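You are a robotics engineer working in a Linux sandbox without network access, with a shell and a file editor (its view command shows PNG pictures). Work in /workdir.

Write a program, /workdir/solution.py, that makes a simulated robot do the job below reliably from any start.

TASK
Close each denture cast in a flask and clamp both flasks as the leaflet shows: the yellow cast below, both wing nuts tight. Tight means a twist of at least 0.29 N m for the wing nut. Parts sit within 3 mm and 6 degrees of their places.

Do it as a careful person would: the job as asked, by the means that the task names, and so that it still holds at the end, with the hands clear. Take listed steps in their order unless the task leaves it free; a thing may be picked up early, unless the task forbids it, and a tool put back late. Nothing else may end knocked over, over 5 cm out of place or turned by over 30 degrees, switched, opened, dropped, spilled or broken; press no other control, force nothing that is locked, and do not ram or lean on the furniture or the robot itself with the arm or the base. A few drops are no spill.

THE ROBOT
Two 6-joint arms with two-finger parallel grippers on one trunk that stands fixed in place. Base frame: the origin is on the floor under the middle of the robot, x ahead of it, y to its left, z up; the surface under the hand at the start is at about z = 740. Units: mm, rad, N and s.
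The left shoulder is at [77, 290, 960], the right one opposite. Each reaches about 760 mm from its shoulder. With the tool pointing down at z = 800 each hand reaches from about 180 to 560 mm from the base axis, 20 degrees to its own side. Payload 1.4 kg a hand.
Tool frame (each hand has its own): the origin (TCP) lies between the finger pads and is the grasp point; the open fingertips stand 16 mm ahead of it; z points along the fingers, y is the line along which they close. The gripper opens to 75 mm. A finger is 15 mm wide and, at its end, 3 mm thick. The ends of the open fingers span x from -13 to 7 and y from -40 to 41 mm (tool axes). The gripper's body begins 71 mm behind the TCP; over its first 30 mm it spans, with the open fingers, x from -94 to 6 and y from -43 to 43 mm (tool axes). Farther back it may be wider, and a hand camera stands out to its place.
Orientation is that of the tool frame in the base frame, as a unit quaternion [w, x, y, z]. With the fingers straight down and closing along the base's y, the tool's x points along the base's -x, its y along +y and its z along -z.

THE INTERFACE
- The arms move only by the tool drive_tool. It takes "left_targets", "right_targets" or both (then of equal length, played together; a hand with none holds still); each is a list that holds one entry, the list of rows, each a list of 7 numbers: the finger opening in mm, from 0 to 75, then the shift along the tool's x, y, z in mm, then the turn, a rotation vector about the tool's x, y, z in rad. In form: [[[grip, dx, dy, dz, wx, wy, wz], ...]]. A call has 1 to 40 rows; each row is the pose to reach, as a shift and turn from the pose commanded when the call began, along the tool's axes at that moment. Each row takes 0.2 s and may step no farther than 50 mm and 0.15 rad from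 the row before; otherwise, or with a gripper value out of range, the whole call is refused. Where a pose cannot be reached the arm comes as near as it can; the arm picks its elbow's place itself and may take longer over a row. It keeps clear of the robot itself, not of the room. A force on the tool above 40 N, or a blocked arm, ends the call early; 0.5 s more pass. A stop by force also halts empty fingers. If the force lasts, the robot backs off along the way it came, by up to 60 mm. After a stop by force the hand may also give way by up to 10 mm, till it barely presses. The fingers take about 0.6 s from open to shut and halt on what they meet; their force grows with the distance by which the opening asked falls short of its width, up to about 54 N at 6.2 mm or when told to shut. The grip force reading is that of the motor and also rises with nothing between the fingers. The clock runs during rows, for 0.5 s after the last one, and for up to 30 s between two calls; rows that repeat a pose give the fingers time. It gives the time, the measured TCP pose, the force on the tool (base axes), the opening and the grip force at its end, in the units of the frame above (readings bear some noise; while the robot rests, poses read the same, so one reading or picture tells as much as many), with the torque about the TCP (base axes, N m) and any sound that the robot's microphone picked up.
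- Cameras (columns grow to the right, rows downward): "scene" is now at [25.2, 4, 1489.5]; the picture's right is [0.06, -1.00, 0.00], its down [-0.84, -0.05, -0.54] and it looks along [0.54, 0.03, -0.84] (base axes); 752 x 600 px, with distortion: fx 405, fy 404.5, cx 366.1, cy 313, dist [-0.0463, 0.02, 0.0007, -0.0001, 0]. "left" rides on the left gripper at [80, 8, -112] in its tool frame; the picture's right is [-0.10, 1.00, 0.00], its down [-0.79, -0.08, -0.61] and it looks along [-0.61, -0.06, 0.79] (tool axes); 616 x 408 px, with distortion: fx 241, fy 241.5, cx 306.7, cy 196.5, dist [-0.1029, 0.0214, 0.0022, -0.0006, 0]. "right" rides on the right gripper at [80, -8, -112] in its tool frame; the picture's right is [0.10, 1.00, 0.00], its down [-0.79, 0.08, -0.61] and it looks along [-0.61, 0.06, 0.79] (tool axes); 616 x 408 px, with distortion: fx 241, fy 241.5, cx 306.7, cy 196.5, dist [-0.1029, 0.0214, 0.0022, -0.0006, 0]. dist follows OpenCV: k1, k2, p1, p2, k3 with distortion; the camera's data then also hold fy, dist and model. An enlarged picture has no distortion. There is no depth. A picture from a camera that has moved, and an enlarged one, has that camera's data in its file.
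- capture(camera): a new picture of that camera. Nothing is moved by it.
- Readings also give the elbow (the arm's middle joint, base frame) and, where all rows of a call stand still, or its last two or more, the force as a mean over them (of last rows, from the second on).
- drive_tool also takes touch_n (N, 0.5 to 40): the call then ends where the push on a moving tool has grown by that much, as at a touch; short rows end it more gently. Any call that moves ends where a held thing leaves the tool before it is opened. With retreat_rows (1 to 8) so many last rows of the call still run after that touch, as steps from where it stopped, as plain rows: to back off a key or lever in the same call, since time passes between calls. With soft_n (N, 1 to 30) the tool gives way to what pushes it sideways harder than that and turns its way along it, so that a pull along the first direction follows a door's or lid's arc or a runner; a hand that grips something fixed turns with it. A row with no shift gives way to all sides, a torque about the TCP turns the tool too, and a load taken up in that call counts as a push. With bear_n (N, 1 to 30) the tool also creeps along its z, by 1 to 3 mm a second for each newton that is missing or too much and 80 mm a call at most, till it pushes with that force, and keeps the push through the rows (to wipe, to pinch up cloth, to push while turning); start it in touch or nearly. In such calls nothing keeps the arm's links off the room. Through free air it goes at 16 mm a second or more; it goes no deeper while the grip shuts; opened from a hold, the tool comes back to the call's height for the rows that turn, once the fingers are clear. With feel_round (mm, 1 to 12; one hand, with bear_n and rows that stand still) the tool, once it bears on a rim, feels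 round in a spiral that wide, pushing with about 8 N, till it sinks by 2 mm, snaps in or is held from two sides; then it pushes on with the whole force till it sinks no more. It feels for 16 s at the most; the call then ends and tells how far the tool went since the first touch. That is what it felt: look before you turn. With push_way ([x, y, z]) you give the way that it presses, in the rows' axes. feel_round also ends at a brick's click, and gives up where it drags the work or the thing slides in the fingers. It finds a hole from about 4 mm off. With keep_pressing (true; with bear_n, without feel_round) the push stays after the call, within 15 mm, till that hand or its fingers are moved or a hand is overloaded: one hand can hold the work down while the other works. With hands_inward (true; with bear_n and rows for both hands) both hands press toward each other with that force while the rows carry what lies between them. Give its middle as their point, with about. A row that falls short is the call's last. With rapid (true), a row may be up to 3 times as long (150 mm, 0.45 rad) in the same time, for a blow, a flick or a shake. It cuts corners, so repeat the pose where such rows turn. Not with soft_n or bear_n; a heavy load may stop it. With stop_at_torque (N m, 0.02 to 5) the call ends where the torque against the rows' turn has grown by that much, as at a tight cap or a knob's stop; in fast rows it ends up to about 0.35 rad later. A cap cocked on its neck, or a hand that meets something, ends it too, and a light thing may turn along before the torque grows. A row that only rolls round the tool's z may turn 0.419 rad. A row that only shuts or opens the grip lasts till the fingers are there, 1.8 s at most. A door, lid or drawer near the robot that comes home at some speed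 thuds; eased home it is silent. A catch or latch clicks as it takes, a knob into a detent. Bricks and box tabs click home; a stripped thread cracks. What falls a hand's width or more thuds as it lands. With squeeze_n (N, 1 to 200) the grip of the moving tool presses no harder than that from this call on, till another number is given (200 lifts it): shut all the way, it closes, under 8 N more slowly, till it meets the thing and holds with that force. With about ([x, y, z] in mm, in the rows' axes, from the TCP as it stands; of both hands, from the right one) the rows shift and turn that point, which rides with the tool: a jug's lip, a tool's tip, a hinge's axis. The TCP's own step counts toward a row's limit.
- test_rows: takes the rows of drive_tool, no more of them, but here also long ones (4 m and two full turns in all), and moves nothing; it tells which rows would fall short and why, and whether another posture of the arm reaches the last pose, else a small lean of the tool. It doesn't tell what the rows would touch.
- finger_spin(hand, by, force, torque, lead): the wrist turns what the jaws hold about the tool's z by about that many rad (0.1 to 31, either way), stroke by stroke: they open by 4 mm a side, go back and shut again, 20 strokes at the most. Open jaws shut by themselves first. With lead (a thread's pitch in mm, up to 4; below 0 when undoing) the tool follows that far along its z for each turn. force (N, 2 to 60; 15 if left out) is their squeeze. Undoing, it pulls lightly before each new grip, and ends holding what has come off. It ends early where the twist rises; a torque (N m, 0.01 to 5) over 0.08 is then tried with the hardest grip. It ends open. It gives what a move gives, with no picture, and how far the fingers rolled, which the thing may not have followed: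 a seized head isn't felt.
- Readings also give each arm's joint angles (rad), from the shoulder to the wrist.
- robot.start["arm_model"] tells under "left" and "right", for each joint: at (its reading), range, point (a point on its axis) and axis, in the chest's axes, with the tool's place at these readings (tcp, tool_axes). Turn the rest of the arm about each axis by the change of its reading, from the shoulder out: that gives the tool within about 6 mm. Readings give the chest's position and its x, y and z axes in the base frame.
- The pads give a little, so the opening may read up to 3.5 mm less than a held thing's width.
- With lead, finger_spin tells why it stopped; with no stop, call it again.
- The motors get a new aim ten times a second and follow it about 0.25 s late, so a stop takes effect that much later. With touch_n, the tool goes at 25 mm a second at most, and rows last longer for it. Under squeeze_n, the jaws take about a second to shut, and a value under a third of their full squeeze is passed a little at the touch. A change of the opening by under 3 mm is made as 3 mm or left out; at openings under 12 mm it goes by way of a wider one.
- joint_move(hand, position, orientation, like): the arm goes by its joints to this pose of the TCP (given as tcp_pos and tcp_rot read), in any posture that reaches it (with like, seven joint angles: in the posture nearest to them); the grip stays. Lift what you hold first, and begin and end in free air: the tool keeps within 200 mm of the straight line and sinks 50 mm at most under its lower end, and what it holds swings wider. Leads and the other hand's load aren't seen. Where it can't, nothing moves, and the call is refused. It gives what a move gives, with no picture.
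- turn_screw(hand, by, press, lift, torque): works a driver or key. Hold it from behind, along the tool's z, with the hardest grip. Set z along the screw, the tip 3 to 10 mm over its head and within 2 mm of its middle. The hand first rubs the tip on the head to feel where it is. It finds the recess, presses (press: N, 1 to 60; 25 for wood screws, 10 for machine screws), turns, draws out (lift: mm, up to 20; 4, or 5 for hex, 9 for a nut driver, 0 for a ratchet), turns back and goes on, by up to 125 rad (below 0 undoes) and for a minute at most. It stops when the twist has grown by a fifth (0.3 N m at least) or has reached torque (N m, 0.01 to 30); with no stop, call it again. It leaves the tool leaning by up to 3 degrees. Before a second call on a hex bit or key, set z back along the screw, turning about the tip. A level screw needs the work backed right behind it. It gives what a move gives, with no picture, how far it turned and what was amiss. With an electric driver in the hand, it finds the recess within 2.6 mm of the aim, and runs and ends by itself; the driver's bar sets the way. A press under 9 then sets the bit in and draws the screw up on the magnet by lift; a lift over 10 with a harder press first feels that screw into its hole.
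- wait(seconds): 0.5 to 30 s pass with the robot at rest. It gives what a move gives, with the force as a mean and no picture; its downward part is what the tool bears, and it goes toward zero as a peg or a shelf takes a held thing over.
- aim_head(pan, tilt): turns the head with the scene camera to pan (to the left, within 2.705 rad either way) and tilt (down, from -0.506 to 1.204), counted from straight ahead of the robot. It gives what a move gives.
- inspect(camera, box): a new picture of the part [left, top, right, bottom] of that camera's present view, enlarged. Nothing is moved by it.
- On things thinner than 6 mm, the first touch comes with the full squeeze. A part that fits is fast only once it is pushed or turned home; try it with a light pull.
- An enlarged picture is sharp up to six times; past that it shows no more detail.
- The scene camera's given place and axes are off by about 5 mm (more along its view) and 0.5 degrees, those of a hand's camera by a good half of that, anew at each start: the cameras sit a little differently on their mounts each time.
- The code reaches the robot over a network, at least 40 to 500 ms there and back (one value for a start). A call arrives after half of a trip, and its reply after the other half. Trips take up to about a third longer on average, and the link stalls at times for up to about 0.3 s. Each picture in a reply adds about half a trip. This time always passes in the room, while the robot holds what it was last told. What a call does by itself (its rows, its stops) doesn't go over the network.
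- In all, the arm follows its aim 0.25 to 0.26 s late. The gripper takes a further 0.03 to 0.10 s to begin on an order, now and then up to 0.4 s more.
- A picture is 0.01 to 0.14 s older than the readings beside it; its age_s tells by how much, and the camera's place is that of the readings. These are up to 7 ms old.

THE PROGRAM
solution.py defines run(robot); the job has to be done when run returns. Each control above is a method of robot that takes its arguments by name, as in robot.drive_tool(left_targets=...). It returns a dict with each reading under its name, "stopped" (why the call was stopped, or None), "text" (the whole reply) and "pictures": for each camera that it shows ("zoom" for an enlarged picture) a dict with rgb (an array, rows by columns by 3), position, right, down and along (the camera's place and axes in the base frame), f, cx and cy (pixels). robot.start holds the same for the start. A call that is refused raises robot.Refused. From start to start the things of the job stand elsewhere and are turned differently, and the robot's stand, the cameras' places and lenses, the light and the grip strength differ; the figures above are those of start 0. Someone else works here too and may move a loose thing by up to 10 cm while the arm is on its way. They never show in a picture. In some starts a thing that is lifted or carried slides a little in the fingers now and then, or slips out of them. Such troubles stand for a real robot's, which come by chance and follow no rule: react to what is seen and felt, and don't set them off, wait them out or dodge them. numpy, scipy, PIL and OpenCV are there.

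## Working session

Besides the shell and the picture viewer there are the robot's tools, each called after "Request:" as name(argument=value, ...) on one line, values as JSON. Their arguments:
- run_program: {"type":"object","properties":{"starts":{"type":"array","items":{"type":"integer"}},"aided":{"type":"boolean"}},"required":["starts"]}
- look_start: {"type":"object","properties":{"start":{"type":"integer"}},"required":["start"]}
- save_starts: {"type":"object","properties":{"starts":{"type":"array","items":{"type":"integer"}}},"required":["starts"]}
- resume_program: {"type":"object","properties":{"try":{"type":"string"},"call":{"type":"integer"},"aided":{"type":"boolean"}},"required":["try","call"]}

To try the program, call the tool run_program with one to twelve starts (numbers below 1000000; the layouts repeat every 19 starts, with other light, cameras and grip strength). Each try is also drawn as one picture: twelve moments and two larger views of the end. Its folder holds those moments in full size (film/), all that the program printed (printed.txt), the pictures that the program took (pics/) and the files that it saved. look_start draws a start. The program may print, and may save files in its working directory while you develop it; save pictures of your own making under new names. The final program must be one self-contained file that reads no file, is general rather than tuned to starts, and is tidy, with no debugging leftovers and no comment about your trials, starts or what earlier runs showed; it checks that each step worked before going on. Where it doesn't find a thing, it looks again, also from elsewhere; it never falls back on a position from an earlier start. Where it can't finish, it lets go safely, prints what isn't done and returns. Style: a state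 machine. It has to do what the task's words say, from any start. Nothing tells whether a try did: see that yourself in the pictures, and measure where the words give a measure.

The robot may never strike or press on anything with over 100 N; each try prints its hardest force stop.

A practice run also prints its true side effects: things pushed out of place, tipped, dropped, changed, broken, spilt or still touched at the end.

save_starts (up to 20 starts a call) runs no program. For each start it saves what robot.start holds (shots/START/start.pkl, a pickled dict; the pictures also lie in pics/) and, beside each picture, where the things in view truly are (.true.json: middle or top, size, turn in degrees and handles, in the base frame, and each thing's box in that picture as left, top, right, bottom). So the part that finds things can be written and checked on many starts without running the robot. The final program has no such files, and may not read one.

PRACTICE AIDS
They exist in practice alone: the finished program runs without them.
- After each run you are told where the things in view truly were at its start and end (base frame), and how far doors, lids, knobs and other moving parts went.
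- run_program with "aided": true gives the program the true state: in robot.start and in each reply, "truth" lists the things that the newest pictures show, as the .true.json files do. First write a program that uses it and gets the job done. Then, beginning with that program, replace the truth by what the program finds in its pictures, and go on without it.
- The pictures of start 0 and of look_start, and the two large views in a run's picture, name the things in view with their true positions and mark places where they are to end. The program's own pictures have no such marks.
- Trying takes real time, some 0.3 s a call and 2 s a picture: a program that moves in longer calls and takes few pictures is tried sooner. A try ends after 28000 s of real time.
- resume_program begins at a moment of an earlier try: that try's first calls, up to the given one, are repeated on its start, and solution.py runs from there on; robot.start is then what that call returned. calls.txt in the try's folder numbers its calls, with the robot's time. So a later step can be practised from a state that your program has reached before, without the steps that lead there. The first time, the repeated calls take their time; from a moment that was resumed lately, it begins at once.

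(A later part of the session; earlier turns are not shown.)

```bash
cd /workdir/dev; cat vis.py see.py
```

```text
from parts import *
# ---------------------------------------------------------------- fitting shapes to pictures

# Brightness and two colour contrasts, from relative changes of red, green and blue.
CONTRAST = np.array([[0.35, 0.45, 0.2], [1.2, 0.0, -1.2], [-0.9, 1.8, -0.9]]).T


class Frame:
    """A pose, and the bodies that move with it."""

    def __init__(self, T, riders=()):
        self.T, self.riders = T, list(riders)

    def move(self, T):
        for rider in self.riders:
            rider.move(T @ inv(self.T) @ rider.T)
        self.T = T


class Body(Frame):
    """A shape at a pose."""

    def __init__(self, kind, T, shape=None):
        super().__init__(T)
        self.kind, self.shape = kind, shape or SHAPES[kind]

    @property
    def middle(self):
        return apply(self.T, self.shape.middle)

    @property
    def cloud(self):
        return apply(self.T, self.shape.cloud)


def stated_pose(picture):
    u, _, v = np.linalg.svd(np.column_stack([picture['right'], picture['down'], picture['along']]))
    return pose(u @ v, picture['position'])


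class View:
    """A picture free of distortion, from a camera frame with x right, y down and z along."""

    def __init__(self, picture, camera=None):
        self.f, self.centre = picture['f'], np.array([picture['cx'], picture['cy']])
        rgb = picture['rgb']
        if picture.get('dist') is not None:
            lens = np.array([[self.f, 0, self.centre[0]], [0, picture['fy'], self.centre[1]], [0, 0, 1]])
            ideal = lens.copy()
            ideal[1, 1] = self.f
            rgb = cv2.undistort(rgb, lens, np.asarray(picture['dist']), None, ideal)
        self.rgb = cv2.GaussianBlur(rgb.astype(np.float32), (0, 0), 0.7)
        self.size = np.array(rgb.shape[1::-1])
        self.camera = camera or Frame(stated_pose(picture))
        self.bench, self.pyramid = np.array(BENCH), {}

    @property
    def T(self):
        return self.camera.T

    def gradients(self, scale):
        """The contrasts across columns and across rows, in the picture shrunk by that scale."""
        if scale not in self.pyramid:
            small = cv2.resize(self.rgb, None, fx=1 / scale, fy=1 / scale, interpolation=cv2.INTER_AREA)
            small = np.pad(cv2.GaussianBlur(small, (0, 0), 0.6), ((1, 1), (1, 1), (0, 0)), 'edge')
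            self.pyramid[scale] = np.stack([contrast(small[1:-1, 2:], small[1:-1, :-2]),
                                            contrast(small[2:, 1:-1], small[:-2, 1:-1])], 2).astype(np.float32)
        return self.pyramid[scale]

    def pixels(self, local):
        return self.centre + self.f * local[..., :2] / np.maximum(local[..., 2:], 1.0)

    def project(self, points):
        return self.pixels(apply(inv(self.T), points))

    def rays(self, pixels):
        xy = (np.asarray(pixels, float) - self.centre) / self.f
        return np.concatenate([xy, np.ones(xy.shape[:-1] + (1,))], -1)

    def on_level(self, pixels, z):
        rays = self.rays(pixels) @ self.T[:3, :3].T
        return self.T[:3, 3] + rays * ((z - self.T[2, 3]) / np.minimum(rays[..., 2:], -1e-3))

    def sample(self, pixels):
        grid = pixels.astype(np.float32)
        return cv2.remap(self.rgb, grid[..., 0], grid[..., 1], cv2.INTER_LINEAR, borderMode=cv2.BORDER_REPLICATE)

    def shows(self, pixels, border=4):
        return ((pixels > border) & (pixels < self.size - border - 1)).all(-1)


def shaded(body):
    upward = body.shape.normals @ body.T[2, :3]
    light = np.where(upward > 0, 0.55 + 0.45 * upward, 0.55 + 0.2 * upward)[:, None]
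    colours = body.shape.colours
    peak = colours.max(1, keepdims=True)
    return peak * light * (colours / peak) ** (1.2 - 0.2 * light)


def trace(view, bodies, pixels):
    """Depth and colour of the nearest face at each pixel; the bench where there is none."""
    rays = view.rays(pixels).astype(np.float32)
    nearness, colour = np.zeros(len(rays)), np.tile(np.array(BENCH, float) * 0.9, (len(rays), 1))
    to_camera = inv(view.T)
    for body in bodies:
        T = to_camera @ body.T
        middle = apply(T, body.shape.middle)
        near = np.flatnonzero(norm(np.cross(unit(rays), middle), axis=1) < body.shape.radius)
        if not len(near):
            continue
        faces, normals = apply(T, body.shape.faces), body.shape.normals @ T[:3, :3].T
        offset = (faces[:, 0] * normals).sum(1)
        front = np.flatnonzero(offset < -1e-6)
        if not len(front):
            continue
        faces = faces[front]
        walls = np.cross(faces, np.roll(faces, -1, 1) - faces).astype(np.float32)
        some = rays[near]
        inside = some @ walls[:, 0].T <= 1e-3
        for k in range(1, 4):
            inside &= some @ walls[:, k].T <= 1e-3
        inverse = (some @ (normals[front] / offset[front, None]).astype(np.float32).T) * inside
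        face = inverse.argmax(1)
        best = inverse[np.arange(len(near)), face]
        nearer = best > nearness[near]
        nearness[near[nearer]] = best[nearer]
        colour[near[nearer]] = shaded(body)[front[face[nearer]]]
    return 1 / np.maximum(nearness, 1e-9), colour


def contrast(a, b):
    return (2 * (a - b) / (a + b + 30)) @ CONTRAST


class Edges:
    """The points of a body's edges that a view should show, and the contrast across each."""

    def __init__(self, view, body, others=(), most=600):
        shape, T = body.shape, inv(view.T) @ body.T
        facing = ((inv(T)[:3, 3] - shape.faces[:, 0]) * shape.normals).sum(1) > 0
        a, b = facing[shape.between].T
        local = apply(T, shape.points)
        pixels = view.pixels(local)
        index = np.flatnonzero(np.where(shape.crease, a | b, a != b) & (local[:, 2] > 25) & view.shows(pixels))
        if len(index) > most:
            index = index[np.linspace(0, len(index) - 1, most).astype(int)]
        local, pixels = local[index], pixels[index]
        along = view.pixels(local + shape.ways[index] @ T[:3, :3].T) - pixels
        across = unit(along[:, ::-1] * [1, -1])
        depth, colour = trace(view, [body] + [other for other in others if other is not body],
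                              np.vstack([pixels + across, pixels - across]))
        n = len(index)
        slack = 1.5 + 5 * local[:, 2] / view.f
        expected = contrast(colour[:n], colour[n:])
        seen = (abs(np.minimum(depth[:n], depth[n:]) - local[:, 2]) < slack) & (norm(expected, axis=1) > 0.12)
        self.view, self.body = view, body
        self.index, self.across, self.expected = index[seen], across[seen], expected[seen]
        self.points = shape.points[self.index]
        stretch = norm(along, axis=1) * local[:, 2] / view.f
        boldness = np.clip(norm(expected, axis=1) / 0.4, 0.3, 1)
        self.weights = (shape.weights[index] * np.minimum(stretch, 1) * boldness)[seen]

    def __len__(self):
        return len(self.index)

    def pixels(self):
        return self.view.project(apply(self.body.T, self.points))

    def profile(self, reach, stride=1.0):
        """How well, and how steeply, the picture shows each edge at offsets across it."""
        offsets = np.arange(-reach - 1, reach + 2) * stride
        line = self.pixels()[:, None] + offsets[None, :, None] * self.across[:, None]
        along = self.across[:, None, ::-1] * [1.5, -1.5]
        rgb = (self.view.sample(line - along) + self.view.sample(line) + self.view.sample(line + along)) / 3
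        seen = contrast(rgb[:, 2:], rgb[:, :-2])
        quality, match = self.agreement(seen)
        return quality, match * (rgb[:, 2:] + rgb[:, :-2]).sum(2)

    def agreement(self, seen):
        size = norm(self.expected, axis=1)[:, None].astype(np.float32)
        match = np.einsum('nkc,nc->nk', seen, self.expected.astype(np.float32)) / size
        miss = np.sqrt(np.maximum(np.einsum('nkc,nkc->nk', seen, seen) - match ** 2, 0))
        good = np.maximum(match - 0.5 * miss, 0)
        return good / (good + 0.04 + 0.1 * size), match

    def motion(self, owner):
        """How each pixel moves with a step of the body or of the camera."""
        world, pixels = apply(self.body.T, self.points), self.pixels()
        steps = np.eye(6) * np.array([1, 1, 1, 0.01, 0.01, 0.01]) * (-1 if owner is self.view.camera else 1)
        moved = [world + step[:3] + np.cross(step[3:], world - owner.T[:3, 3]) for step in steps]
        return np.stack([(self.view.project(points) - pixels) / abs(step.sum())
                         for points, step in zip(moved, steps)], 2)

    def score(self, pixels, scale):
        """The summed match of the edges for each of many placings (points x placings x 2)."""
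        field = self.view.gradients(scale)
        cells = np.clip((pixels + 0.5) / scale, 0, np.array(field.shape[1::-1]) - 1).astype(int)
        both = field[cells[..., 1], cells[..., 0]]
        seen = np.einsum('nkac,na->nkc', both, self.across.astype(np.float32))
        return self.weights @ self.agreement(seen)[0]

    def find(self, reach):
        """Looks for each edge within reach pixels; sets found (pixels), offset and quality."""
        quality, slope = self.profile(reach + 1)
        peak = (slope[:, 1:-1] >= slope[:, :-2]) & (slope[:, 1:-1] > slope[:, 2:])
        offsets = np.arange(-reach, reach + 1)
        best = (quality[:, 1:-1] * peak * np.exp(-0.5 * (offsets / reach) ** 2)).argmax(1)
        rows = np.arange(len(best))
        a, b, c = slope[rows, best], slope[rows, best + 1], slope[rows, best + 2]
        self.offset = offsets[best] + np.clip(0.5 * (a - c) / np.minimum(a - 2 * b + c, -1e-6), -0.5, 0.5)
        self.quality = np.clip(2.5 * quality[rows, best + 1] - 0.3, 0, 1) * peak[rows, best]
        self.found = self.pixels() + self.offset[:, None] * self.across

    def slopes(self, owners):
        """The edges' misses in pixels, and their change with a step of each owner that moves them."""
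        view, world = self.view, apply(self.body.T, self.points)
        local = apply(inv(view.T), world)
        miss = ((view.pixels(local) - self.found) * self.across).sum(1)
        sideways = view.f * self.across / local[:, 2:]
        pull = np.column_stack([sideways, -(sideways * local[:, :2]).sum(1) / local[:, 2]]) @ view.T[:3, :3].T
        return miss, {owner: np.hstack([pull, np.cross(world - owner.T[:3, 3], pull)]) * (-1 if owner is view.camera else 1)
                      for owner in owners if owner in (self.body, view.camera) or self.body in owner.riders}

    def support(self, within=1.5):
        """The share of the edges that the picture shows where they should be."""
        if len(self) < 3:
            return 0.0
        self.find(3)
        hit = self.quality * np.exp(-0.5 * (self.offset / within) ** 2)
        return float(hit @ self.weights / self.weights.sum())


def information(spread):
    """From the spreads of x, y, z (mm) and of the turns about them (degrees)."""
    return np.diag(1 / (np.array(spread, float) * [1, 1, 1, rad(1), rad(1), rad(1)]) ** 2)


def refine(pairs, priors, scene, reaches=(6, 3, 3), most=400):
    """Fits the poses of the bodies and cameras in priors {owner: (pose, information)} to the pictures.

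    Returns the information of the fit, in the order of priors.
    """
    slot = {owner: slice(6 * k, 6 * k + 6) for k, owner in enumerate(priors)}
    for reach in reaches:
        groups = [edges for edges in (Edges(view, body, scene, most) for view, body in pairs) if len(edges) > 2]
        for edges in groups:
            edges.find(reach)
        for tolerance in (reach / 2, reach / 3, reach / 4):
            H, g = np.zeros((6 * len(slot),) * 2), np.zeros(6 * len(slot))
            for owner, (T, info) in priors.items():
                H[slot[owner], slot[owner]] += info
                g[slot[owner]] += info @ gap(owner.T, T)
            for edges in groups:
                miss, slopes = edges.slopes(priors)
                weight = 0.3 * edges.quality * edges.weights / (1 + (miss / tolerance) ** 2)
                for owner, J in slopes.items():
                    g[slot[owner]] += J.T @ (weight * miss)
                    for other, K in slopes.items():
                        H[slot[owner], slot[other]] += J.T @ (weight[:, None] * K)
            step = -np.linalg.solve(H, g)
            for owner in priors:
                owner.move(nudged(owner.T, step[slot[owner]]))
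    return H


def sweep(pairs, owner, info, scene, tries=1200, most=160):
    """Moves a body or camera to the best match of edges within its spread, coarse to fine."""
    share = max(30, most // len(pairs))
    groups = [edges for edges in (Edges(view, body, scene, 2 * share) for view, body in pairs) if len(edges) > 2]
    if not groups:
        return 0.0
    motions = [edges.motion(owner) for edges in groups]
    starts = [edges.pixels() for edges in groups]
    J = np.concatenate(motions).reshape(-1, 6)
    effect = J.T @ J / len(J)
    blur = math.sqrt(np.trace(effect @ np.linalg.inv(info)))
    scale = int(2 ** np.clip(round(math.log2(max(blur, 1) / 4)), 0, 3))
    chance = np.random.default_rng(0)
    steps = chance.standard_normal((tries, 6)) @ np.linalg.cholesky(np.linalg.inv(info)).T
    steps[0] = 0
    total = sum(edges.weights.sum() for edges in groups)
    for fineness in [scale] + [scale >> k for k in range(4) if scale >> k] + [0.5]:
        score = sum(edges.score(start[:, None] + (motion @ steps.T).transpose(0, 2, 1), max(fineness, 1))
                    for edges, start, motion in zip(groups, starts, motions)) / total
        score -= 0.004 * ((steps @ info) * steps).sum(1)
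        best = steps[np.argsort(-score)[:12]]
        jitter = np.linalg.cholesky(np.linalg.inv(2 * info + effect / (0.6 * fineness) ** 2)).T
        steps = np.vstack([best, np.repeat(best, 30, 0) + chance.standard_normal((360, 6)) @ jitter])
    owner.move(nudged(owner.T, best[0]))
    return float(score.max())


def support(pairs, scene):
    """The share of the visible edges that are where they should be, and how many are visible."""
    groups = [Edges(view, body, scene) for view, body in pairs]
    total = sum(edges.weights.sum() for edges in groups)
    return sum(edges.support() * edges.weights.sum() for edges in groups) / max(total, 1e-6), total


from room import *
# ---------------------------------------------------------------- finding parts on the table

CELL = 2.5
GRID = np.stack(np.meshgrid(np.arange(150, 900, CELL), np.arange(-800, 650, CELL), indexing='ij'), -1)
WITHIN_REACH = np.min([norm(GRID - (60, 300 * side), axis=2) for side in (1, -1)], 0) < 780
MAIN_COLOUR = {'clamp': SLATE, 'bottom': BRASS, 'ring': BRASS, 'lid': BRASS, 'yellow cast': GUM, 'blue cast': GUM,
               'plate': STEEL, 'yoke': RED, 'spring': GREEN, 'nut': (110, 110, 113)}
# The turn after which a part looks the same again.
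PERIOD = {'plate': math.pi, 'yoke': math.pi, 'nut': math.pi, 'spring': 1e-3}
ON_TABLE = (0.1, 0.05, 0.05)


def disc(radius):
    n = 2 * int(radius / CELL) + 1
    return cv2.getStructuringElement(cv2.MORPH_ELLIPSE, (n, n))


def cell_of(xy):
    return tuple(np.clip(np.round((np.asarray(xy)[..., :2] - GRID[0, 0]) / CELL).astype(int), 0,
                         np.array(GRID.shape[:2]) - 1).T)


def from_above(views, known=()):
    """The table as seen from above, relative to the bench's colour; NaN where hidden or known."""
    points = np.dstack([GRID, np.full(GRID.shape[:2], TABLE + 10)])
    above, nearest = np.full(points.shape, np.nan), np.full(GRID.shape[:2], np.inf)
    for view in views:
        pixels = view.project(points)
        seen = view.shows(pixels.reshape(-1, 2)).reshape(nearest.shape)
        rgb = view.sample(pixels)
        some = rgb[seen & WITHIN_REACH]
        if len(some) < 200:
            continue
        low, high = np.percentile(some.min(1), (60, 90))
        view.bench = np.median(some[(some.min(1) >= low) & (some.min(1) <= high)], 0)
        rgb /= view.bench
        light = cv2.morphologyEx(cv2.medianBlur(rgb.min(2) * seen, 5), cv2.MORPH_CLOSE, np.ones((41, 41)))
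        rgb /= np.clip(cv2.blur(light, (15, 15)), 0.7, 1.2)[..., None]
        off_centre = np.where(seen, abs(pixels / view.size - 0.5).max(2), np.inf)
        better = off_centre < nearest
        above[better], nearest[better] = rgb[better], off_centre[better]
    covered = np.zeros(nearest.shape, np.uint8)
    for body in known:
        cloud = body.cloud[body.cloud[:, 2] < views[0].T[2, 3] - 60]
        covered[cell_of(views[0].on_level(views[0].project(cloud), TABLE + 10))] = 1
    above[ndimage.binary_fill_holes(cv2.dilate(covered, disc(9)))] = np.nan
    return above


def unlike_bench(above):
    return np.clip(norm(contrast(200 * above, np.full(3, 200.0)), axis=2) / 0.12 - 0.5, 0, 1)


def candidates(above, kind):
    """Places where the part's colour shows with bare bench around it, the best first."""
    shape = SHAPES[kind]
    tint = contrast(200 * above, np.array(MAIN_COLOUR[kind]) * 0.9)
    hue = norm(contrast(np.array(MAIN_COLOUR[kind]), np.array(BENCH))[1:])
    unlike = np.nan_to_num(unlike_bench(above), nan=0.15)
    like = np.nan_to_num(np.exp(-norm(tint / (0.6, 0.2 + 0.6 * hue, 0.2 + 0.3 * hue), axis=2) ** 2)) * unlike
    half = shape.high[:2] - shape.middle[:2] + (0, 5)
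    span = CELL * np.arange(-int(half.max() / CELL) - 12, int(half.max() / CELL) + 13)
    offsets = np.stack(np.meshgrid(span, span, indexing='ij'), -1)
    response = np.zeros(like.shape)
    for yaw in np.arange(0, math.pi, rad(15 if half[0] > 60 else 180)):
        beyond = norm(np.maximum(abs(offsets @ rot_z(yaw)[:2, :2]) - half + 10, 0), axis=2) - 10
        inner, outer = (beyond < 0) * 1.0, (abs(beyond - 20) < 8) * 1.0
        response = np.maximum(response, cv2.filter2D(like, -1, inner / inner.sum())
                              * (1 - 1.3 * cv2.filter2D(unlike, -1, outer / outer.sum())))
    response = ndimage.gaussian_filter(response, 2)
    peaks = (response == ndimage.maximum_filter(response, int(1.5 * half[0] / CELL))) & (response > 0.04) & WITHIN_REACH
    return GRID[peaks][np.argsort(-response[peaks])]


def best_view(views, point):
    return min(views, key=lambda view: abs(view.project(point) / view.size - 0.5).max())


def filling(view, body, others):
    """The share of a body's area that shows in its colours."""
    pixels = view.project(body.cloud[::1 + len(body.shape.cloud) // 400])
    _, colour = trace(view, [body, *others], pixels)
    seen = view.sample(pixels[None])[0] / view.bench * BENCH
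    hue = norm(contrast(colour, np.array(BENCH))[:, 1:], axis=1)[:, None]
    tolerance = (0.2, 0.1, 0.1) + 0.4 * hue + (colour.max(1, keepdims=True) < 140) * (0.3, 0, 0)
    return float(np.mean(np.exp(-norm(contrast(seen, colour) / tolerance, axis=1) ** 2) * view.shows(pixels)))


def match(view, kind, xy, others, reach=16.0):
    """The best fit of an upright part near a place, with the share of its edges that show."""
    shape = SHAPES[kind]
    grain = norm(view.T[:3, 3] - (*xy, TABLE)) / view.f
    scale = int(2 ** np.clip(round(math.log2(min(4.0, shape.radius / 10) / grain)), 0, 3))
    steps = np.arange(-reach, reach + 1, 3.0)
    steps = np.stack(np.meshgrid(steps, steps, 0), -1).reshape(-1, 3)
    found = []
    for yaw in np.arange(0, PERIOD.get(kind, 2 * math.pi), rad(12) if shape.radius < 70 else rad(6)):
        body = Body(kind, flat(*xy, yaw) @ shift(*-shape.middle[:2]))
        edges = Edges(view, body, (), 150)
        if len(edges) > 8:
            score = edges.score(view.project(apply(body.T, edges.points)[:, None] + steps), scale)
            body.move(shift(*steps[score.argmax()]) @ body.T)
            found.append((score.max() / (edges.weights.sum() + 3), body))
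    fits = []
    for _, body in sorted(found, key=lambda item: -item[0])[:4]:
        sweep([(view, body)], body, information((2, 2, *ON_TABLE, 5)), others, 200)
        refine([(view, body)], {body: (levelled(body.T), information((5, 5, 3, 0.1, 0.1, 5)))}, others, (3, 2))
        share, seen = support([(view, body)], others)
        fits.append((share * seen / (seen + 3) * math.sqrt(filling(view, body, others)), body))
    return max(fits, key=lambda fit: fit[0], default=(0, None))


def levelled(T, z=TABLE):
    return flat(T[0, 3], T[1, 3], yaw_of(T), z)


def overlap(body, others):
    return any(body.shape.hull.distance(apply(inv(body.T), other.cloud)) < -4 for other in others)


def search(views, kinds, known):
    """Finds parts of these kinds, one for each entry, apart from the known ones."""
    above = from_above(views, known)
    fits = []
    for kind in dict.fromkeys(kinds):
        rivals = sum(MAIN_COLOUR[other] == MAIN_COLOUR[kind] for other in kinds)
        for xy in candidates(above, kind)[:rivals + 3]:
            fits.append(match(best_view(views, np.array([*xy, TABLE])), kind, xy, known))
    found, wanted = [], list(kinds)
    for share, body in sorted(fits, key=lambda fit: -fit[0]):
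        if body: body.share = share  #DBG
        if share > 0.42 and body.kind in wanted and not overlap(body, [*known, *found]):
            wanted.remove(body.kind)
            found.append(body)
    search.fits = fits  #DBG
    return found


def tidy_up(views, bodies):
    """Fits the head camera and the parts together, with the parts flat on the table."""
    camera = views[0].camera
    priors = {body: (levelled(body.T), information((20, 20, *ON_TABLE, 10))) for body in bodies}
    priors[camera] = (camera.T, information((3, 3, 7, 0.5, 0.5, 0.3)))
    refine([(best_view(views, body.middle), body) for body in bodies], priors, bodies, (3, 3, 2))
    for body in bodies:
        body.move(levelled(body.T))


def chart(views, bodies):
    """How far each cell lies within the free table, and points on what else stands there."""
    above = from_above(views, bodies)
    unlike = unlike_bench(above)
    bare = cv2.morphologyEx(np.uint8(unlike < 0.3), cv2.MORPH_OPEN, disc(20))
    for body in bodies:
        cv2.circle(bare, tuple(int(k) for k in cell_of(body.middle)[::-1]), int(0.5 * body.shape.radius / CELL), 1, -1)
    labels, _ = ndimage.label(cv2.dilate(bare, disc(30)))
    bare &= labels == np.bincount(labels[bare > 0]).argmax()
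    table = cv2.fillConvexPoly(np.zeros_like(bare), cv2.convexHull(cv2.findNonZero(bare)), 1)
    marked = cv2.morphologyEx(np.uint8(unlike > 0.6) & cv2.erode(table, disc(12)), cv2.MORPH_CLOSE, np.ones((15, 15)))
    marked = cv2.morphologyEx(marked, cv2.MORPH_OPEN, np.ones((13, 37)))
    rim = GRID[(marked > cv2.erode(marked, disc(3))) & (GRID[..., 0] > 500)]
    rim = thinned(level(rim, 0), 12)[:, :2]
    eye = views[0].T[:2, 3]
    leaning = [level(rim + 0.2 * z * unit(rim - eye), TABLE + z) for z in range(0, 280, 14)]
    return CELL * ndimage.distance_transform_edt(np.pad(table & ~marked, 1))[1:-1, 1:-1], np.vstack(leaning)
```

```bash
cd /workdir/dev; cat eyes.py plan.py
```

```text
from see import *
# ---------------------------------------------------------------- what is known, and how it is kept true

# The leaflet's steps: the part, the height of its seat, and how far above that its guide begins.
STEPS = [('bottom', 13.6, 4), ('yellow cast', 19.6, 7), ('ring', 35.6, 5), ('lid', 62.6, 5),
         ('bottom', 73.4, 0), ('blue cast', 79.4, 7), ('ring', 95.4, 5), ('lid', 122.4, 5),
         ('plate', 133.4, 62.4), ('spring', 143.4, 52.4), ('spring', 143.4, 52.4), ('yoke', 173.4, 22.4),
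         ('nut', 195.8, 0), ('nut', 195.8, 0)]


class Bench:
    """The table: the clamp with what rides on it, the loose parts, and the room between them."""

    def __init__(self):
        self.clamp, self.loose = None, []
        self.free, self.tall = None, np.empty((0, 3))

    @property
    def stack(self):
        return [self.clamp, *self.clamp.riders] if self.clamp else []

    @property
    def bodies(self):
        return self.stack + self.loose

    def cloud(self, *without):
        return np.vstack([SHOULDER_PLATE, self.tall] + [body.cloud for body in self.bodies if body not in without])

    def missing(self):
        kinds = ['clamp'] + [kind for kind, _, _ in STEPS]
        for body in self.bodies:
            kinds.remove(body.kind)
        return kinds

    def add(self, bodies):
        for body in bodies:
            if body.kind == 'clamp':
                self.clamp = body
            else:
                self.loose.append(body)


def track(view, body, scene, spread):
    """Follows a body that may have shifted on the table; false if the view shows that it is gone."""
    pairs, before = [(view, one) for one in [body, *body.riders]], body.T
    if support(pairs, scene)[1] < 10:
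        return True
    info = information((spread, spread, *ON_TABLE, spread))
    sweep(pairs, body, info, scene, int(150 * spread))
    refine(pairs, {body: (body.T, information((spread, spread, 2, 0.1, 0.1, spread)))}, scene, (3, 2))
    share, _ = support(pairs, scene)
    step = gap(body.T, before) * (1, 1, 0, 0, 0, 1)
    body.move(nudged(before, step) if share > 0.45 else before)
    return share > 0.45


class Eyes:
    """Takes pictures, and corrects the bench and the arms by them."""

    def __init__(self, robot, bench):
        self.robot, self.bench = robot, bench
        self.lenses = dict(robot.start['pictures'])
        self.head, self.head_error = robot.start['head pan, tilt'], np.eye(4)

    def whole(self, name, camera):
        return View(self.robot.capture(camera=name)['pictures'][name], camera)

    def enlarged(self, name, camera, points, margin=10):
        lens = self.lenses[name]
        local, size = apply(inv(camera.T), points), np.array(lens['rgb'].shape[1::-1])
        xy = np.clip(local[:, :2] / np.maximum(local[:, 2:], 10), -1.3, 1.3)
        square = (xy ** 2).sum(1, keepdims=True)
        k1, k2 = (0, 0) if lens.get('dist') is None else lens['dist'][:2]
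        pixels = (lens['cx'], lens['cy']) + lens['f'] * xy * (1 + k1 * square + k2 * square ** 2)
        low = np.clip(pixels.min(0) - margin, 0, size - 70)
        high = np.clip(pixels.max(0) + margin, low + 70, size)
        box = [int(edge) for edge in (*low, *high)]
        return View(self.robot.inspect(camera=name, box=box)['pictures']['zoom'], camera)

    def survey(self, turn=0.0):
        """Goes over the table with the head's camera; the arms must be out of its way."""
        bench, stated = self.bench, stated_pose(self.lenses['scene'])
        if turn:
            self.robot.aim_head(pan=self.head[0] + turn, tilt=self.head[1])
            stated = stated_pose(self.robot.capture(camera='scene')['pictures']['scene'])
        camera = Frame(stated @ self.head_error)
        views = [self.enlarged('scene', camera, block(260, 800, y - 260, y + 260, TABLE, TABLE)) for y in (-500, -90, 320)]
        if turn:
            self.robot.aim_head(pan=self.head[0], tilt=self.head[1])
        if bench.clamp:
            view = best_view(views, bench.clamp.middle)
            if not any(track(view, bench.clamp, bench.bodies, spread) for spread in (5, 15, 40)) and not bench.clamp.riders:
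                bench.clamp = None
        bench.loose = [part for part in bench.loose if track(best_view(views, part.middle), part, bench.bodies, 5)]
        bench.add(search(views, bench.missing(), bench.bodies))
        if bench.free is None and bench.bodies:
            tidy_up(views, bench.bodies)
            self.head_error = inv(stated) @ camera.T
            bench.free, bench.tall = chart(views, bench.bodies)
        for view in views: shot('survey', view, bench.bodies)  #DBG
        log('survey missing', bench.missing())  #DBG

    def hand(self, arm):
        """The hand's camera where the readings put it, with the hand's bodies as its riders."""
        tool = arm.tool()
        riders = [Body('finger', tool @ shift(y=sign * arm.opening / 2), FINGERS[sign]) for sign in FINGERS]
        riders.append(Body('palm', tool, PALM))
        if arm.held:
            arm.held.move(tool @ arm.hold)
            riders.append(arm.held)
        return Frame(tool @ arm.mount, riders)

    def calibrate(self, arm):
        """Finds how the camera sits on its hand, from the open fingers."""
        camera = self.hand(arm)
        fingers, camera.riders = camera.riders[:2], []
        view = self.enlarged(arm.name, camera, apply(arm.tool(), block(-8, 8, -45, 45, -25, 22)), 12)
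        pairs, info = [(view, finger) for finger in fingers], information((1.7, 1.7, 1.7, 0.2, 0.2, 0.2))
        priors = {camera: (camera.T, info)}
        sweep(pairs, camera, info, fingers)
        refine(pairs, priors, fingers, (6, 4, 3))
        log('calibrate', deg(gap(inv(arm.tool()) @ camera.T, arm.mount)), support(pairs, fingers)); shot('fingers', view, fingers)  #DBG
        if support(pairs, fingers)[0] > 0.4:
            arm.mount = inv(arm.tool()) @ camera.T

    def locate(self, arm, view, bodies, loose=()):
        """Fits a hand's camera to the bodies; those in loose may have shifted a little."""
        camera, (T, covariance, _) = view.camera, arm.camera()
        scene, pairs = self.bench.bodies + camera.riders, [(view, body) for body in bodies]
        for widening in (1, 3, 9):
            camera.move(T)
            info = np.linalg.inv(covariance + widening * np.linalg.inv(information((1.5, 1.5, 1, 0.3, 0.3, 0.3))))
            sweep(pairs, camera, info, scene, 1200, 240)
            copies = {body: body.T for body in loose}
            priors = {camera: (T, np.linalg.inv(widening * covariance))}
            priors.update({body: (body.T, information((1.5, 1.5, *ON_TABLE, 1.5))) for body in loose})
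            H = refine(pairs, priors, scene, (4, 3, 2), 300)
            share, seen = support(pairs, scene)
            log(f'  locate {arm.name[0]} w{widening} f{view.f:.0f} share {share:.2f} seen {seen:.0f}', deg(gap(camera.T, T)))  #DBG
            if share > 0.45 and seen > 12:
                arm.learn(camera.T, np.linalg.inv(H)[:6, :6] / widening)
                return True
            for body, before in copies.items():
                body.move(before)
        camera.move(T)
        return False

    def look_around(self, arm, part=None):
        """Takes a hand's bearings from all it sees, and follows a part that is not where it was."""
        bench, view = self.bench, self.whole(arm.name, self.hand(arm))
        near = [body for body in bench.bodies
                if norm(body.middle - view.T[:3, 3]) < 420 and view.shows(view.project(body.cloud[::20])).any()]
        found = self.locate(arm, view, near, [body for body in near if body in bench.loose])
        if part and not track(view, part, bench.bodies + view.camera.riders, 4):
            bench.loose.remove(part)
            bench.add(search([view], [part.kind], bench.bodies + view.camera.riders))
            found = False
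        shot('around', view, bench.bodies + view.camera.riders)  #DBG
        return found

    def look_at(self, arm, bodies, points):
        """Takes a hand's bearings from these bodies in a close view of the points."""
        view = self.enlarged(arm.name, self.hand(arm), points)
        found = self.locate(arm, view, bodies)
        shot('at', view, self.bench.bodies + view.camera.riders)  #DBG
        return view if found else None

    def feel_out(self, arm, view):
        """Fits the held part in its hand; false if the view does not show it there."""
        part, tool = arm.held, view.T @ inv(arm.mount)
        scene, pairs = self.bench.bodies + view.camera.riders, [(view, arm.held)]
        lever = np.cross(np.eye(3), tool[:3, 3] - part.T[:3, 3]).T
        at_tool = np.kron(np.eye(2), tool[:3, :3].T) @ np.block([[np.eye(3), lever], [np.zeros((3, 3)), np.eye(3)]])
        for spread in (1, 2.5, 5):
            part.move(tool @ arm.hold)
            info = at_tool.T @ information(spread * np.array((1.5, 0.7, 1.5, 1.2, 2, 1.2))) @ at_tool
            sweep(pairs, part, info, scene)
            refine(pairs, {part: (tool @ arm.hold, info)}, scene, (4, 3, 2))
            share, seen = support(pairs, scene)
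            log(f'  held s{spread} share {share:.2f} seen {seen:.0f}', deg(gap(inv(tool) @ part.T, arm.hold)))  #DBG
            if share > 0.5:
                arm.hold = inv(tool) @ part.T
                shot('held', view, scene)  #DBG
                return True
        shot('unheld', view, scene)  #DBG
        return False

    def judge(self, view, part):
        """Fits a part that was let go; false if the view does not show it near its pose."""
        scene, pairs, before = self.bench.bodies + view.camera.riders + [part], [(view, part)], part.T
        for spread in (1.2, 3, 7):
            part.move(before)
            info = information([spread] * 6)
            sweep(pairs, part, info, scene)
            refine(pairs, {part: (before, info)}, scene, (4, 3, 2))
            share, seen = support(pairs, scene)
            log(f'  judge s{spread} share {share:.2f} seen {seen:.0f}', deg(gap(part.T, before)))  #DBG
            if share > 0.5:
                shot('judge', view, scene)  #DBG
                return True
        part.move(before)
        return False


def shot(name, view, bodies):  #DBG
    import pickle  #DBG
    DBG['n'] += 1  #DBG
    log(f'  shot {DBG["n"]} {name}')  #DBG
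    pickle.dump((cv2.imencode('.jpg', view.rgb.astype(np.uint8), [1, 95])[1], view.f, view.centre, view.T, [(b.kind, b.T, b.shape is FINGERS[1] or (b.kind == 'finger' and b.shape.middle[1] > 0)) for b in bodies], DBG.get('truth')), open(f's{DBG["n"]:03d}.pkl', 'wb'))  #DBG
from eyes import *
# ---------------------------------------------------------------- planning

PARKED = {side: np.array([1.15 * side, -0.1, 1.75, 1.2, 0.0, 0.0]) for side in (1, -1)}
RELEASE = 6.0
STROKE = math.pi


class Trouble(Exception):
    """A step did not work out."""


def outward(arm, point):
    return unit((point - np.array([60, 300 * arm.side, 0])) * (1, 1, 0))


def stepping_stones(arm, q):
    """Postures above and behind a posture."""
    T = arm.tool(q)
    out = outward(arm, T[:3, 3])
    for (back, up), way in itertools.product(((0, 35), (0, 80), (60, 25), (120, 25), (90, 90), (0, 150), (60, 220)),
                                             (out, np.array([1.0, 0, 0]))):
        tipped = (nudged(T, np.r_[up * UP - back * way, pitch * np.cross(out, UP)]) for pitch in (0, 0.2, 0.45, 0.8))
        stone = next((stone for stone in map(arm.joints, tipped) if leeway(stone) > 0.02), None)
        if stone is not None and (back or way is out):
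            yield stone


def way_to(arm, goal, cloud, margin=18.0):
    """Postures to go through to a goal, clear of the cloud; what is carried stays low."""
    chance = np.random.default_rng(0)
    between = arm.q + chance.uniform(0, 1, (80, 1)) * (goal - arm.q)
    between += chance.normal((0, -0.25, 0, 0.2, 0, 0), (0.25, 0.25, 0.3, 0.25, 0.1, 0.4), (80, 6))
    nodes = np.array([arm.q, goal, *stepping_stones(arm, arm.q), *stepping_stones(arm, goal),
                      *[q for q in between if leeway(q) > 0.02]])
    ends = [(arm.tool(q)[:3, 3], travel_room(arm, q, cloud)) for q in nodes[:2]]

    def clear(q):
        place = arm.tool(q)[:3, 3]
        needs = [min(room - 2.5 + 0.12 * norm(place - end), max(room - 3, 9) + 0.2 * max(norm(place - end) - 80, 0))
                 for end, room in ends]
        return travel_room(arm, q, cloud) > min(margin, *needs)

    nodes = nodes[[k < 2 or clear(q) for k, q in enumerate(nodes)]]
    places = np.array([arm.tool(q)[:3, 3] for q in nodes])
    lengths = norm(places[:, None] - places, axis=2) + 120 * norm(nodes[:, None] - nodes, axis=2)
    heights = np.maximum(places[:, 2] - TABLE, 0) / 200 * bool(arm.held)
    costs, checked = 150 + lengths * (1 + heights + heights[:, None]), set()
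    for _ in range(400):
        route, before = [1], dijkstra(costs, indices=0, return_predecessors=True)[1]
        if before[1] < 0:
            break
        while route[0]:
            route.insert(0, before[route[0]])
        for a, b in zip(route, route[1:]):
            samples = chance.permutation(np.linspace(nodes[a], nodes[b], 3 + int(lengths[a, b] / 14))[1:-1])
            if (a, b) not in checked and not all(map(clear, samples)):
                costs[a, b] = costs[b, a] = np.inf
                break
            checked.add((a, b))
        else:
            return nodes[route[1:]]
    if margin > 5:
        return way_to(arm, goal, cloud, margin / 2)
    raise Trouble('no clear way for the arm')


def awkwardness(arm, T, opening, cloud, rise=45.0, turn=0.0):
    """How badly a tool pose suits an arm that comes from above and may turn there; infinite if not at all."""
    poses = [T, shift(z=rise) @ T] + [nudged(T, np.r_[0, 0, 0, -turn * UP * share]) for share in (1, 0.66, 0.33) if turn]
    postures = []
    for T in poses:
        postures.append(arm.joints(T))
        if leeway(postures[-1]) < 0.02:
            return np.inf
    if abs(np.diff([postures[0][5]] + [q[5] for q in postures[:1:-1]])).max(initial=0) > 2:
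        return np.inf
    near, room = cloud[abs(cloud - T[:3, 3]).max(1) < 330], 99.0
    for T, q in zip(poses, postures):
        room = min(room, finger_room(T, opening, near) + 5, hand_room(arm.side, T, opening, near), link_room(arm.side, q, near))
        if room < 6:
            return np.inf
    roll, lean = abs(postures[0][5]) * (not turn), abs(postures[0][4])
    return 0.15 * roll + 0.5 * lean + max(16 - room, 0) / 5 + 8 * max(0.12 - min(map(leeway, postures)), 0)


class Move:
    """A part, the arm and grasp to take it with, and where it goes: to its seat, or elsewhere on the table."""

    def __init__(self, cost, part, arm, grasp, goal=None, to_seat=False):
        self.cost, self.part, self.arm, self.grasp, self.goal, self.to_seat = cost, part, arm, grasp, goal, to_seat


def by_cost(moves):
    return sorted((move for move in moves if move.cost < np.inf), key=lambda move: move.cost)


def pickups(arms, part, cloud):
    return by_cost(Move(grasp.cost + awkwardness(arm, part.T @ grasp.T, grasp.opening, cloud), part, arm, grasp)
                   for arm in arms for grasp in GRASPS[part.kind])


def seats(bench):
    """The poses at which the next part may go on."""
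    placed = bench.clamp.riders
    kind, height, _ = STEPS[len(placed)]
    if kind in ('spring', 'nut'):
        posts = [bench.clamp.T @ shift(x, 0, height) for x in POSTS]
        return [post @ pose(rot_z(yaw)) for post in posts for yaw in np.arange(0, 2 * math.pi, rad(15 if kind == 'nut' else 45))
                if not any(other.kind == kind and norm(other.T[:2, 3] - post[:2, 3]) < 30 for other in placed)]
    below = bench.clamp if kind in ('bottom', 'plate', 'yoke') else [part for part in placed if part.kind != kind
                                                                     and not part.kind.endswith('cast')][-1]
    return [levelled(below.T, TABLE + height) @ pose(rot_z(yaw)) for yaw in np.arange(0, 6, PERIOD.get(kind, 7))]


def seating(bench, move, cloud):
    """The move carried on to the best of the seats."""
    kind, _, entry = STEPS[len(bench.clamp.riders)]
    arm, grasp = move.arm, move.grasp
    opening, turn = (60.0, STROKE) if kind == 'nut' else (grasp.width + RELEASE, 0.0)
    costs = [(awkwardness(arm, goal @ grasp.T, opening, cloud, entry + 15, turn), goal) for goal in seats(bench)]
    cost, goal = min(costs, key=lambda item: item[0])
    return Move(move.cost + 1.5 * cost, move.part, arm, grasp, goal, True)


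def resting_places(bench, part, cloud, keep_clear, liking):
    """Free poses on the table, in the order of their spots' liking."""
    shape = part.shape
    spots = GRID[::12, ::12][bench.free[::12, ::12] > 35]
    taken = cKDTree(np.vstack([cloud[cloud[:, 2] < TABLE + 100], keep_clear])[:, :2])
    spots = spots[taken.query(spots)[0] > shape.high[1] + 22]
    rim = thinned(shape.cloud * (1, 1, 0), 8)
    for spot in spots[np.argsort(liking(spots))][:90]:
        poses = [flat(*spot, yaw_of(part.T) + turn) for turn in np.arange(0, 2 * math.pi, rad(30))]
        yield [T for T in poses if taken.query(apply(T, rim)[:, :2])[0].min() > 22
               and bench.free[cell_of(apply(T, rim))].min() > 12]


def relay(bench, part, starts, ends, cloud, keep_clear):
    """A move to a place on the table from which one of the ends, if any are given, can take the part on."""
    def liking(spots):
        handy = np.min([abs(norm(spots - (60, 300 * move.arm.side), axis=1) - 380) for move in ends or starts], 0)
        return norm(spots - part.T[:2, 3], axis=1) + 3 * np.maximum(handy - 60, 0)

    def cost_at(T, moves):
        reached = (move for move in moves if leeway(move.arm.joints(T @ move.grasp.T)) > 0.05)
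        return next(((move.cost + cost, move) for move in itertools.islice(reached, 5)
                     for cost in [awkwardness(move.arm, T @ move.grasp.T, move.grasp.opening, cloud)] if cost < 2),
                    (np.inf, None))

    found = []
    for rank, poses in enumerate(resting_places(bench, part, cloud, keep_clear, liking)):
        for T in poses:
            onward = cost_at(T, ends)[0] if ends else 0
            cost, start = cost_at(T, starts) if onward < np.inf else (np.inf, None)
            if start:
                found.append(Move(2 + cost + onward + 0.03 * rank, part, start.arm, start.grasp, T))
        if len(found) > 12:
            break
    return by_cost(found)[:1]


def around(body, margin):
    """Points that keep other parts at a distance from a body."""
    a = np.linspace(0, 2 * math.pi, 8, endpoint=False)
    return thinned((thinned(body.cloud * (1, 1, 0), 12)[:, None] + margin * level(np.c_[np.cos(a), np.sin(a)], 0)).reshape(-1, 3), 8)


def next_move(bench, arms):
    """The best way to bring the leaflet's next part to its seat, or nearer to it."""
    kind = STEPS[len(bench.clamp.riders)][0]
    parts = [part for part in bench.loose if part.kind == kind]
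    starts = {part: pickups(arms, part, bench.cloud(part)) for part in parts}
    direct = []
    for part in parts:
        cloud = bench.cloud(part)
        for start in [start for start in starts[part] if start.grasp.fit_to_place][:40]:
            if start.cost < min([move.cost for move in direct], default=np.inf):
                direct.append(seating(bench, start, cloud))
    direct = by_cost(direct)[:1]
    if direct and direct[0].cost < 3.5:
        return direct[0]
    cloud, keep_clear = bench.cloud(*parts), around(bench.clamp, 45)
    grasps = [grasp for grasp in GRASPS[kind] if grasp.fit_to_place][:4 if kind == 'spring' else 80]
    ends = by_cost(seating(bench, Move(grasp.cost, None, arm, grasp), cloud) for arm in arms for grasp in grasps)
    ends = [end for end in ends if end.cost < ends[0].cost + 1.5]
    for onward in (ends, []):
        moves = by_cost(direct + [move for part in parts if starts[part]
                                  for move in relay(bench, part, starts[part], onward, bench.cloud(part), keep_clear)])
        if moves:
            return moves[0]
    return None


# ---------------------------------------------------------------- bringing the clamp within reach

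POST_GRIP_HEIGHT, POST_GRIP_PITCH = 100.0, rad(68)


def nut_leeway(arm, post):
    """The most leeway that an arm can have through a stroke at a wing nut on a post's top."""
    out = outward(arm, post)
    hub = shift(*post) @ pose(rot_z(math.atan2(out[1], out[0])))
    return max(min(leeway(arm.joints(hub @ pose(rot_z(first - turn) @ DOWN, (0, 0, z))))
                   for turn, z in ((0, 35), (0, 0), (STROKE / 2, 20), (STROKE, 20), (STROKE, 0)))
               for first in np.radians([75, 90, 105]))


def clamp_leeway(arms, T):
    posts = sorted(apply(T, [(x, 0, POST_TOP) for x in POSTS]), key=lambda post: -post[1])
    return min(nut_leeway(arm, post) for arm, post in zip(arms, posts))


def post_grip(arm, post):
    out = outward(arm, post)
    return pose(rot_z(math.atan2(out[1], out[0])) @ rot_y(-POST_GRIP_PITCH) @ DOWN, post)


class Drag:
    """Both hands pull the clamp by its posts to a goal."""

    def __init__(self, bench, arms, goal):
        self.arms, self.goal, start = arms, goal, bench.clamp.T
        self.posts = dict(zip(arms, sorted(POSTS, key=lambda x: -apply(goal, (x, 0, 0))[1])))
        step = gap(goal, start)
        self.poses = [nudged(start, share * step) for share in np.linspace(0, 1, 3 + int(norm(step[:3]) / 25 + 4 * abs(step[5])))]
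        self.lane = np.vstack([around(Body('clamp', T), 6) for T in self.poses])
        lane = cKDTree(self.lane[:, :2])
        self.blockers = [part for part in bench.loose
                         if lane.query(part.cloud[:, :2])[0].min() < 14 or self.room(part.cloud) < 10]
        self.cost = (len(self.blockers) + abs(step[5]) + norm(step[:3]) / 200
                     + 30 * max(0.1 - clamp_leeway(arms, goal), 0))

    def grips(self, T):
        return {arm: post_grip(arm, apply(T, (x, 0, POST_GRIP_HEIGHT))) for arm, x in self.posts.items()}

    def room(self, cloud):
        return min(hand_room(arm.side, grip @ shift(z=-back), 50, cloud) for T in self.poses[::2] + self.poses[-1:]
                   for arm, grip in self.grips(T).items() for back in (0, 30))

    def possible(self):
        """Whether the arms reach all the way, clear of each other and of the other's post."""
        for T in self.poses:
            grips = self.grips(T)
            for arm, other in (self.arms, self.arms[::-1]):
                post = apply(T, [(self.posts[other], 0, z) for z in range(0, 200, 5)])
                cloud = np.vstack([post, hand_points(other, grips[other], 50), SHOULDER_PLATE])
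                if leeway(arm.joints(grips[arm])) < 0.02 or hand_room(arm.side, grips[arm], 50, cloud) < 12:
                    return False
        return True


def plan_drag(bench, arms):
    drags = []
    for yaw, y in itertools.product((-math.pi / 2, math.pi / 2), (0, -20, 20)):
        goals = [flat(x, y, yaw) for x in range(345, 420, 10) if bench.free[cell_of((x, y))] > 55]
        if goals and abs(wrap(yaw - yaw_of(bench.clamp.T))) < rad(130):
            drags.append(Drag(bench, arms, goals[0]))
    return next((drag for drag in by_cost(drags) if drag.possible()), None)


def clearing_move(bench, arms, drag):
    """The best move that takes a part out of the clamp's lane."""
    keep_clear = np.vstack([drag.lane, around(Body('clamp', drag.goal), 45)]
                           + [hand_points(arm, grip, 50) for T in drag.poses for arm, grip in drag.grips(T).items()])
    keep_clear = keep_clear[keep_clear[:, 2] < TABLE + 55]
    for part in sorted(drag.blockers, key=lambda part: part.T[0, 3]):
        cloud = bench.cloud(part)
        starts = pickups(arms, part, cloud)
        for move in relay(bench, part, starts, [], cloud, keep_clear) if starts else []:
            return move
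    return None
```

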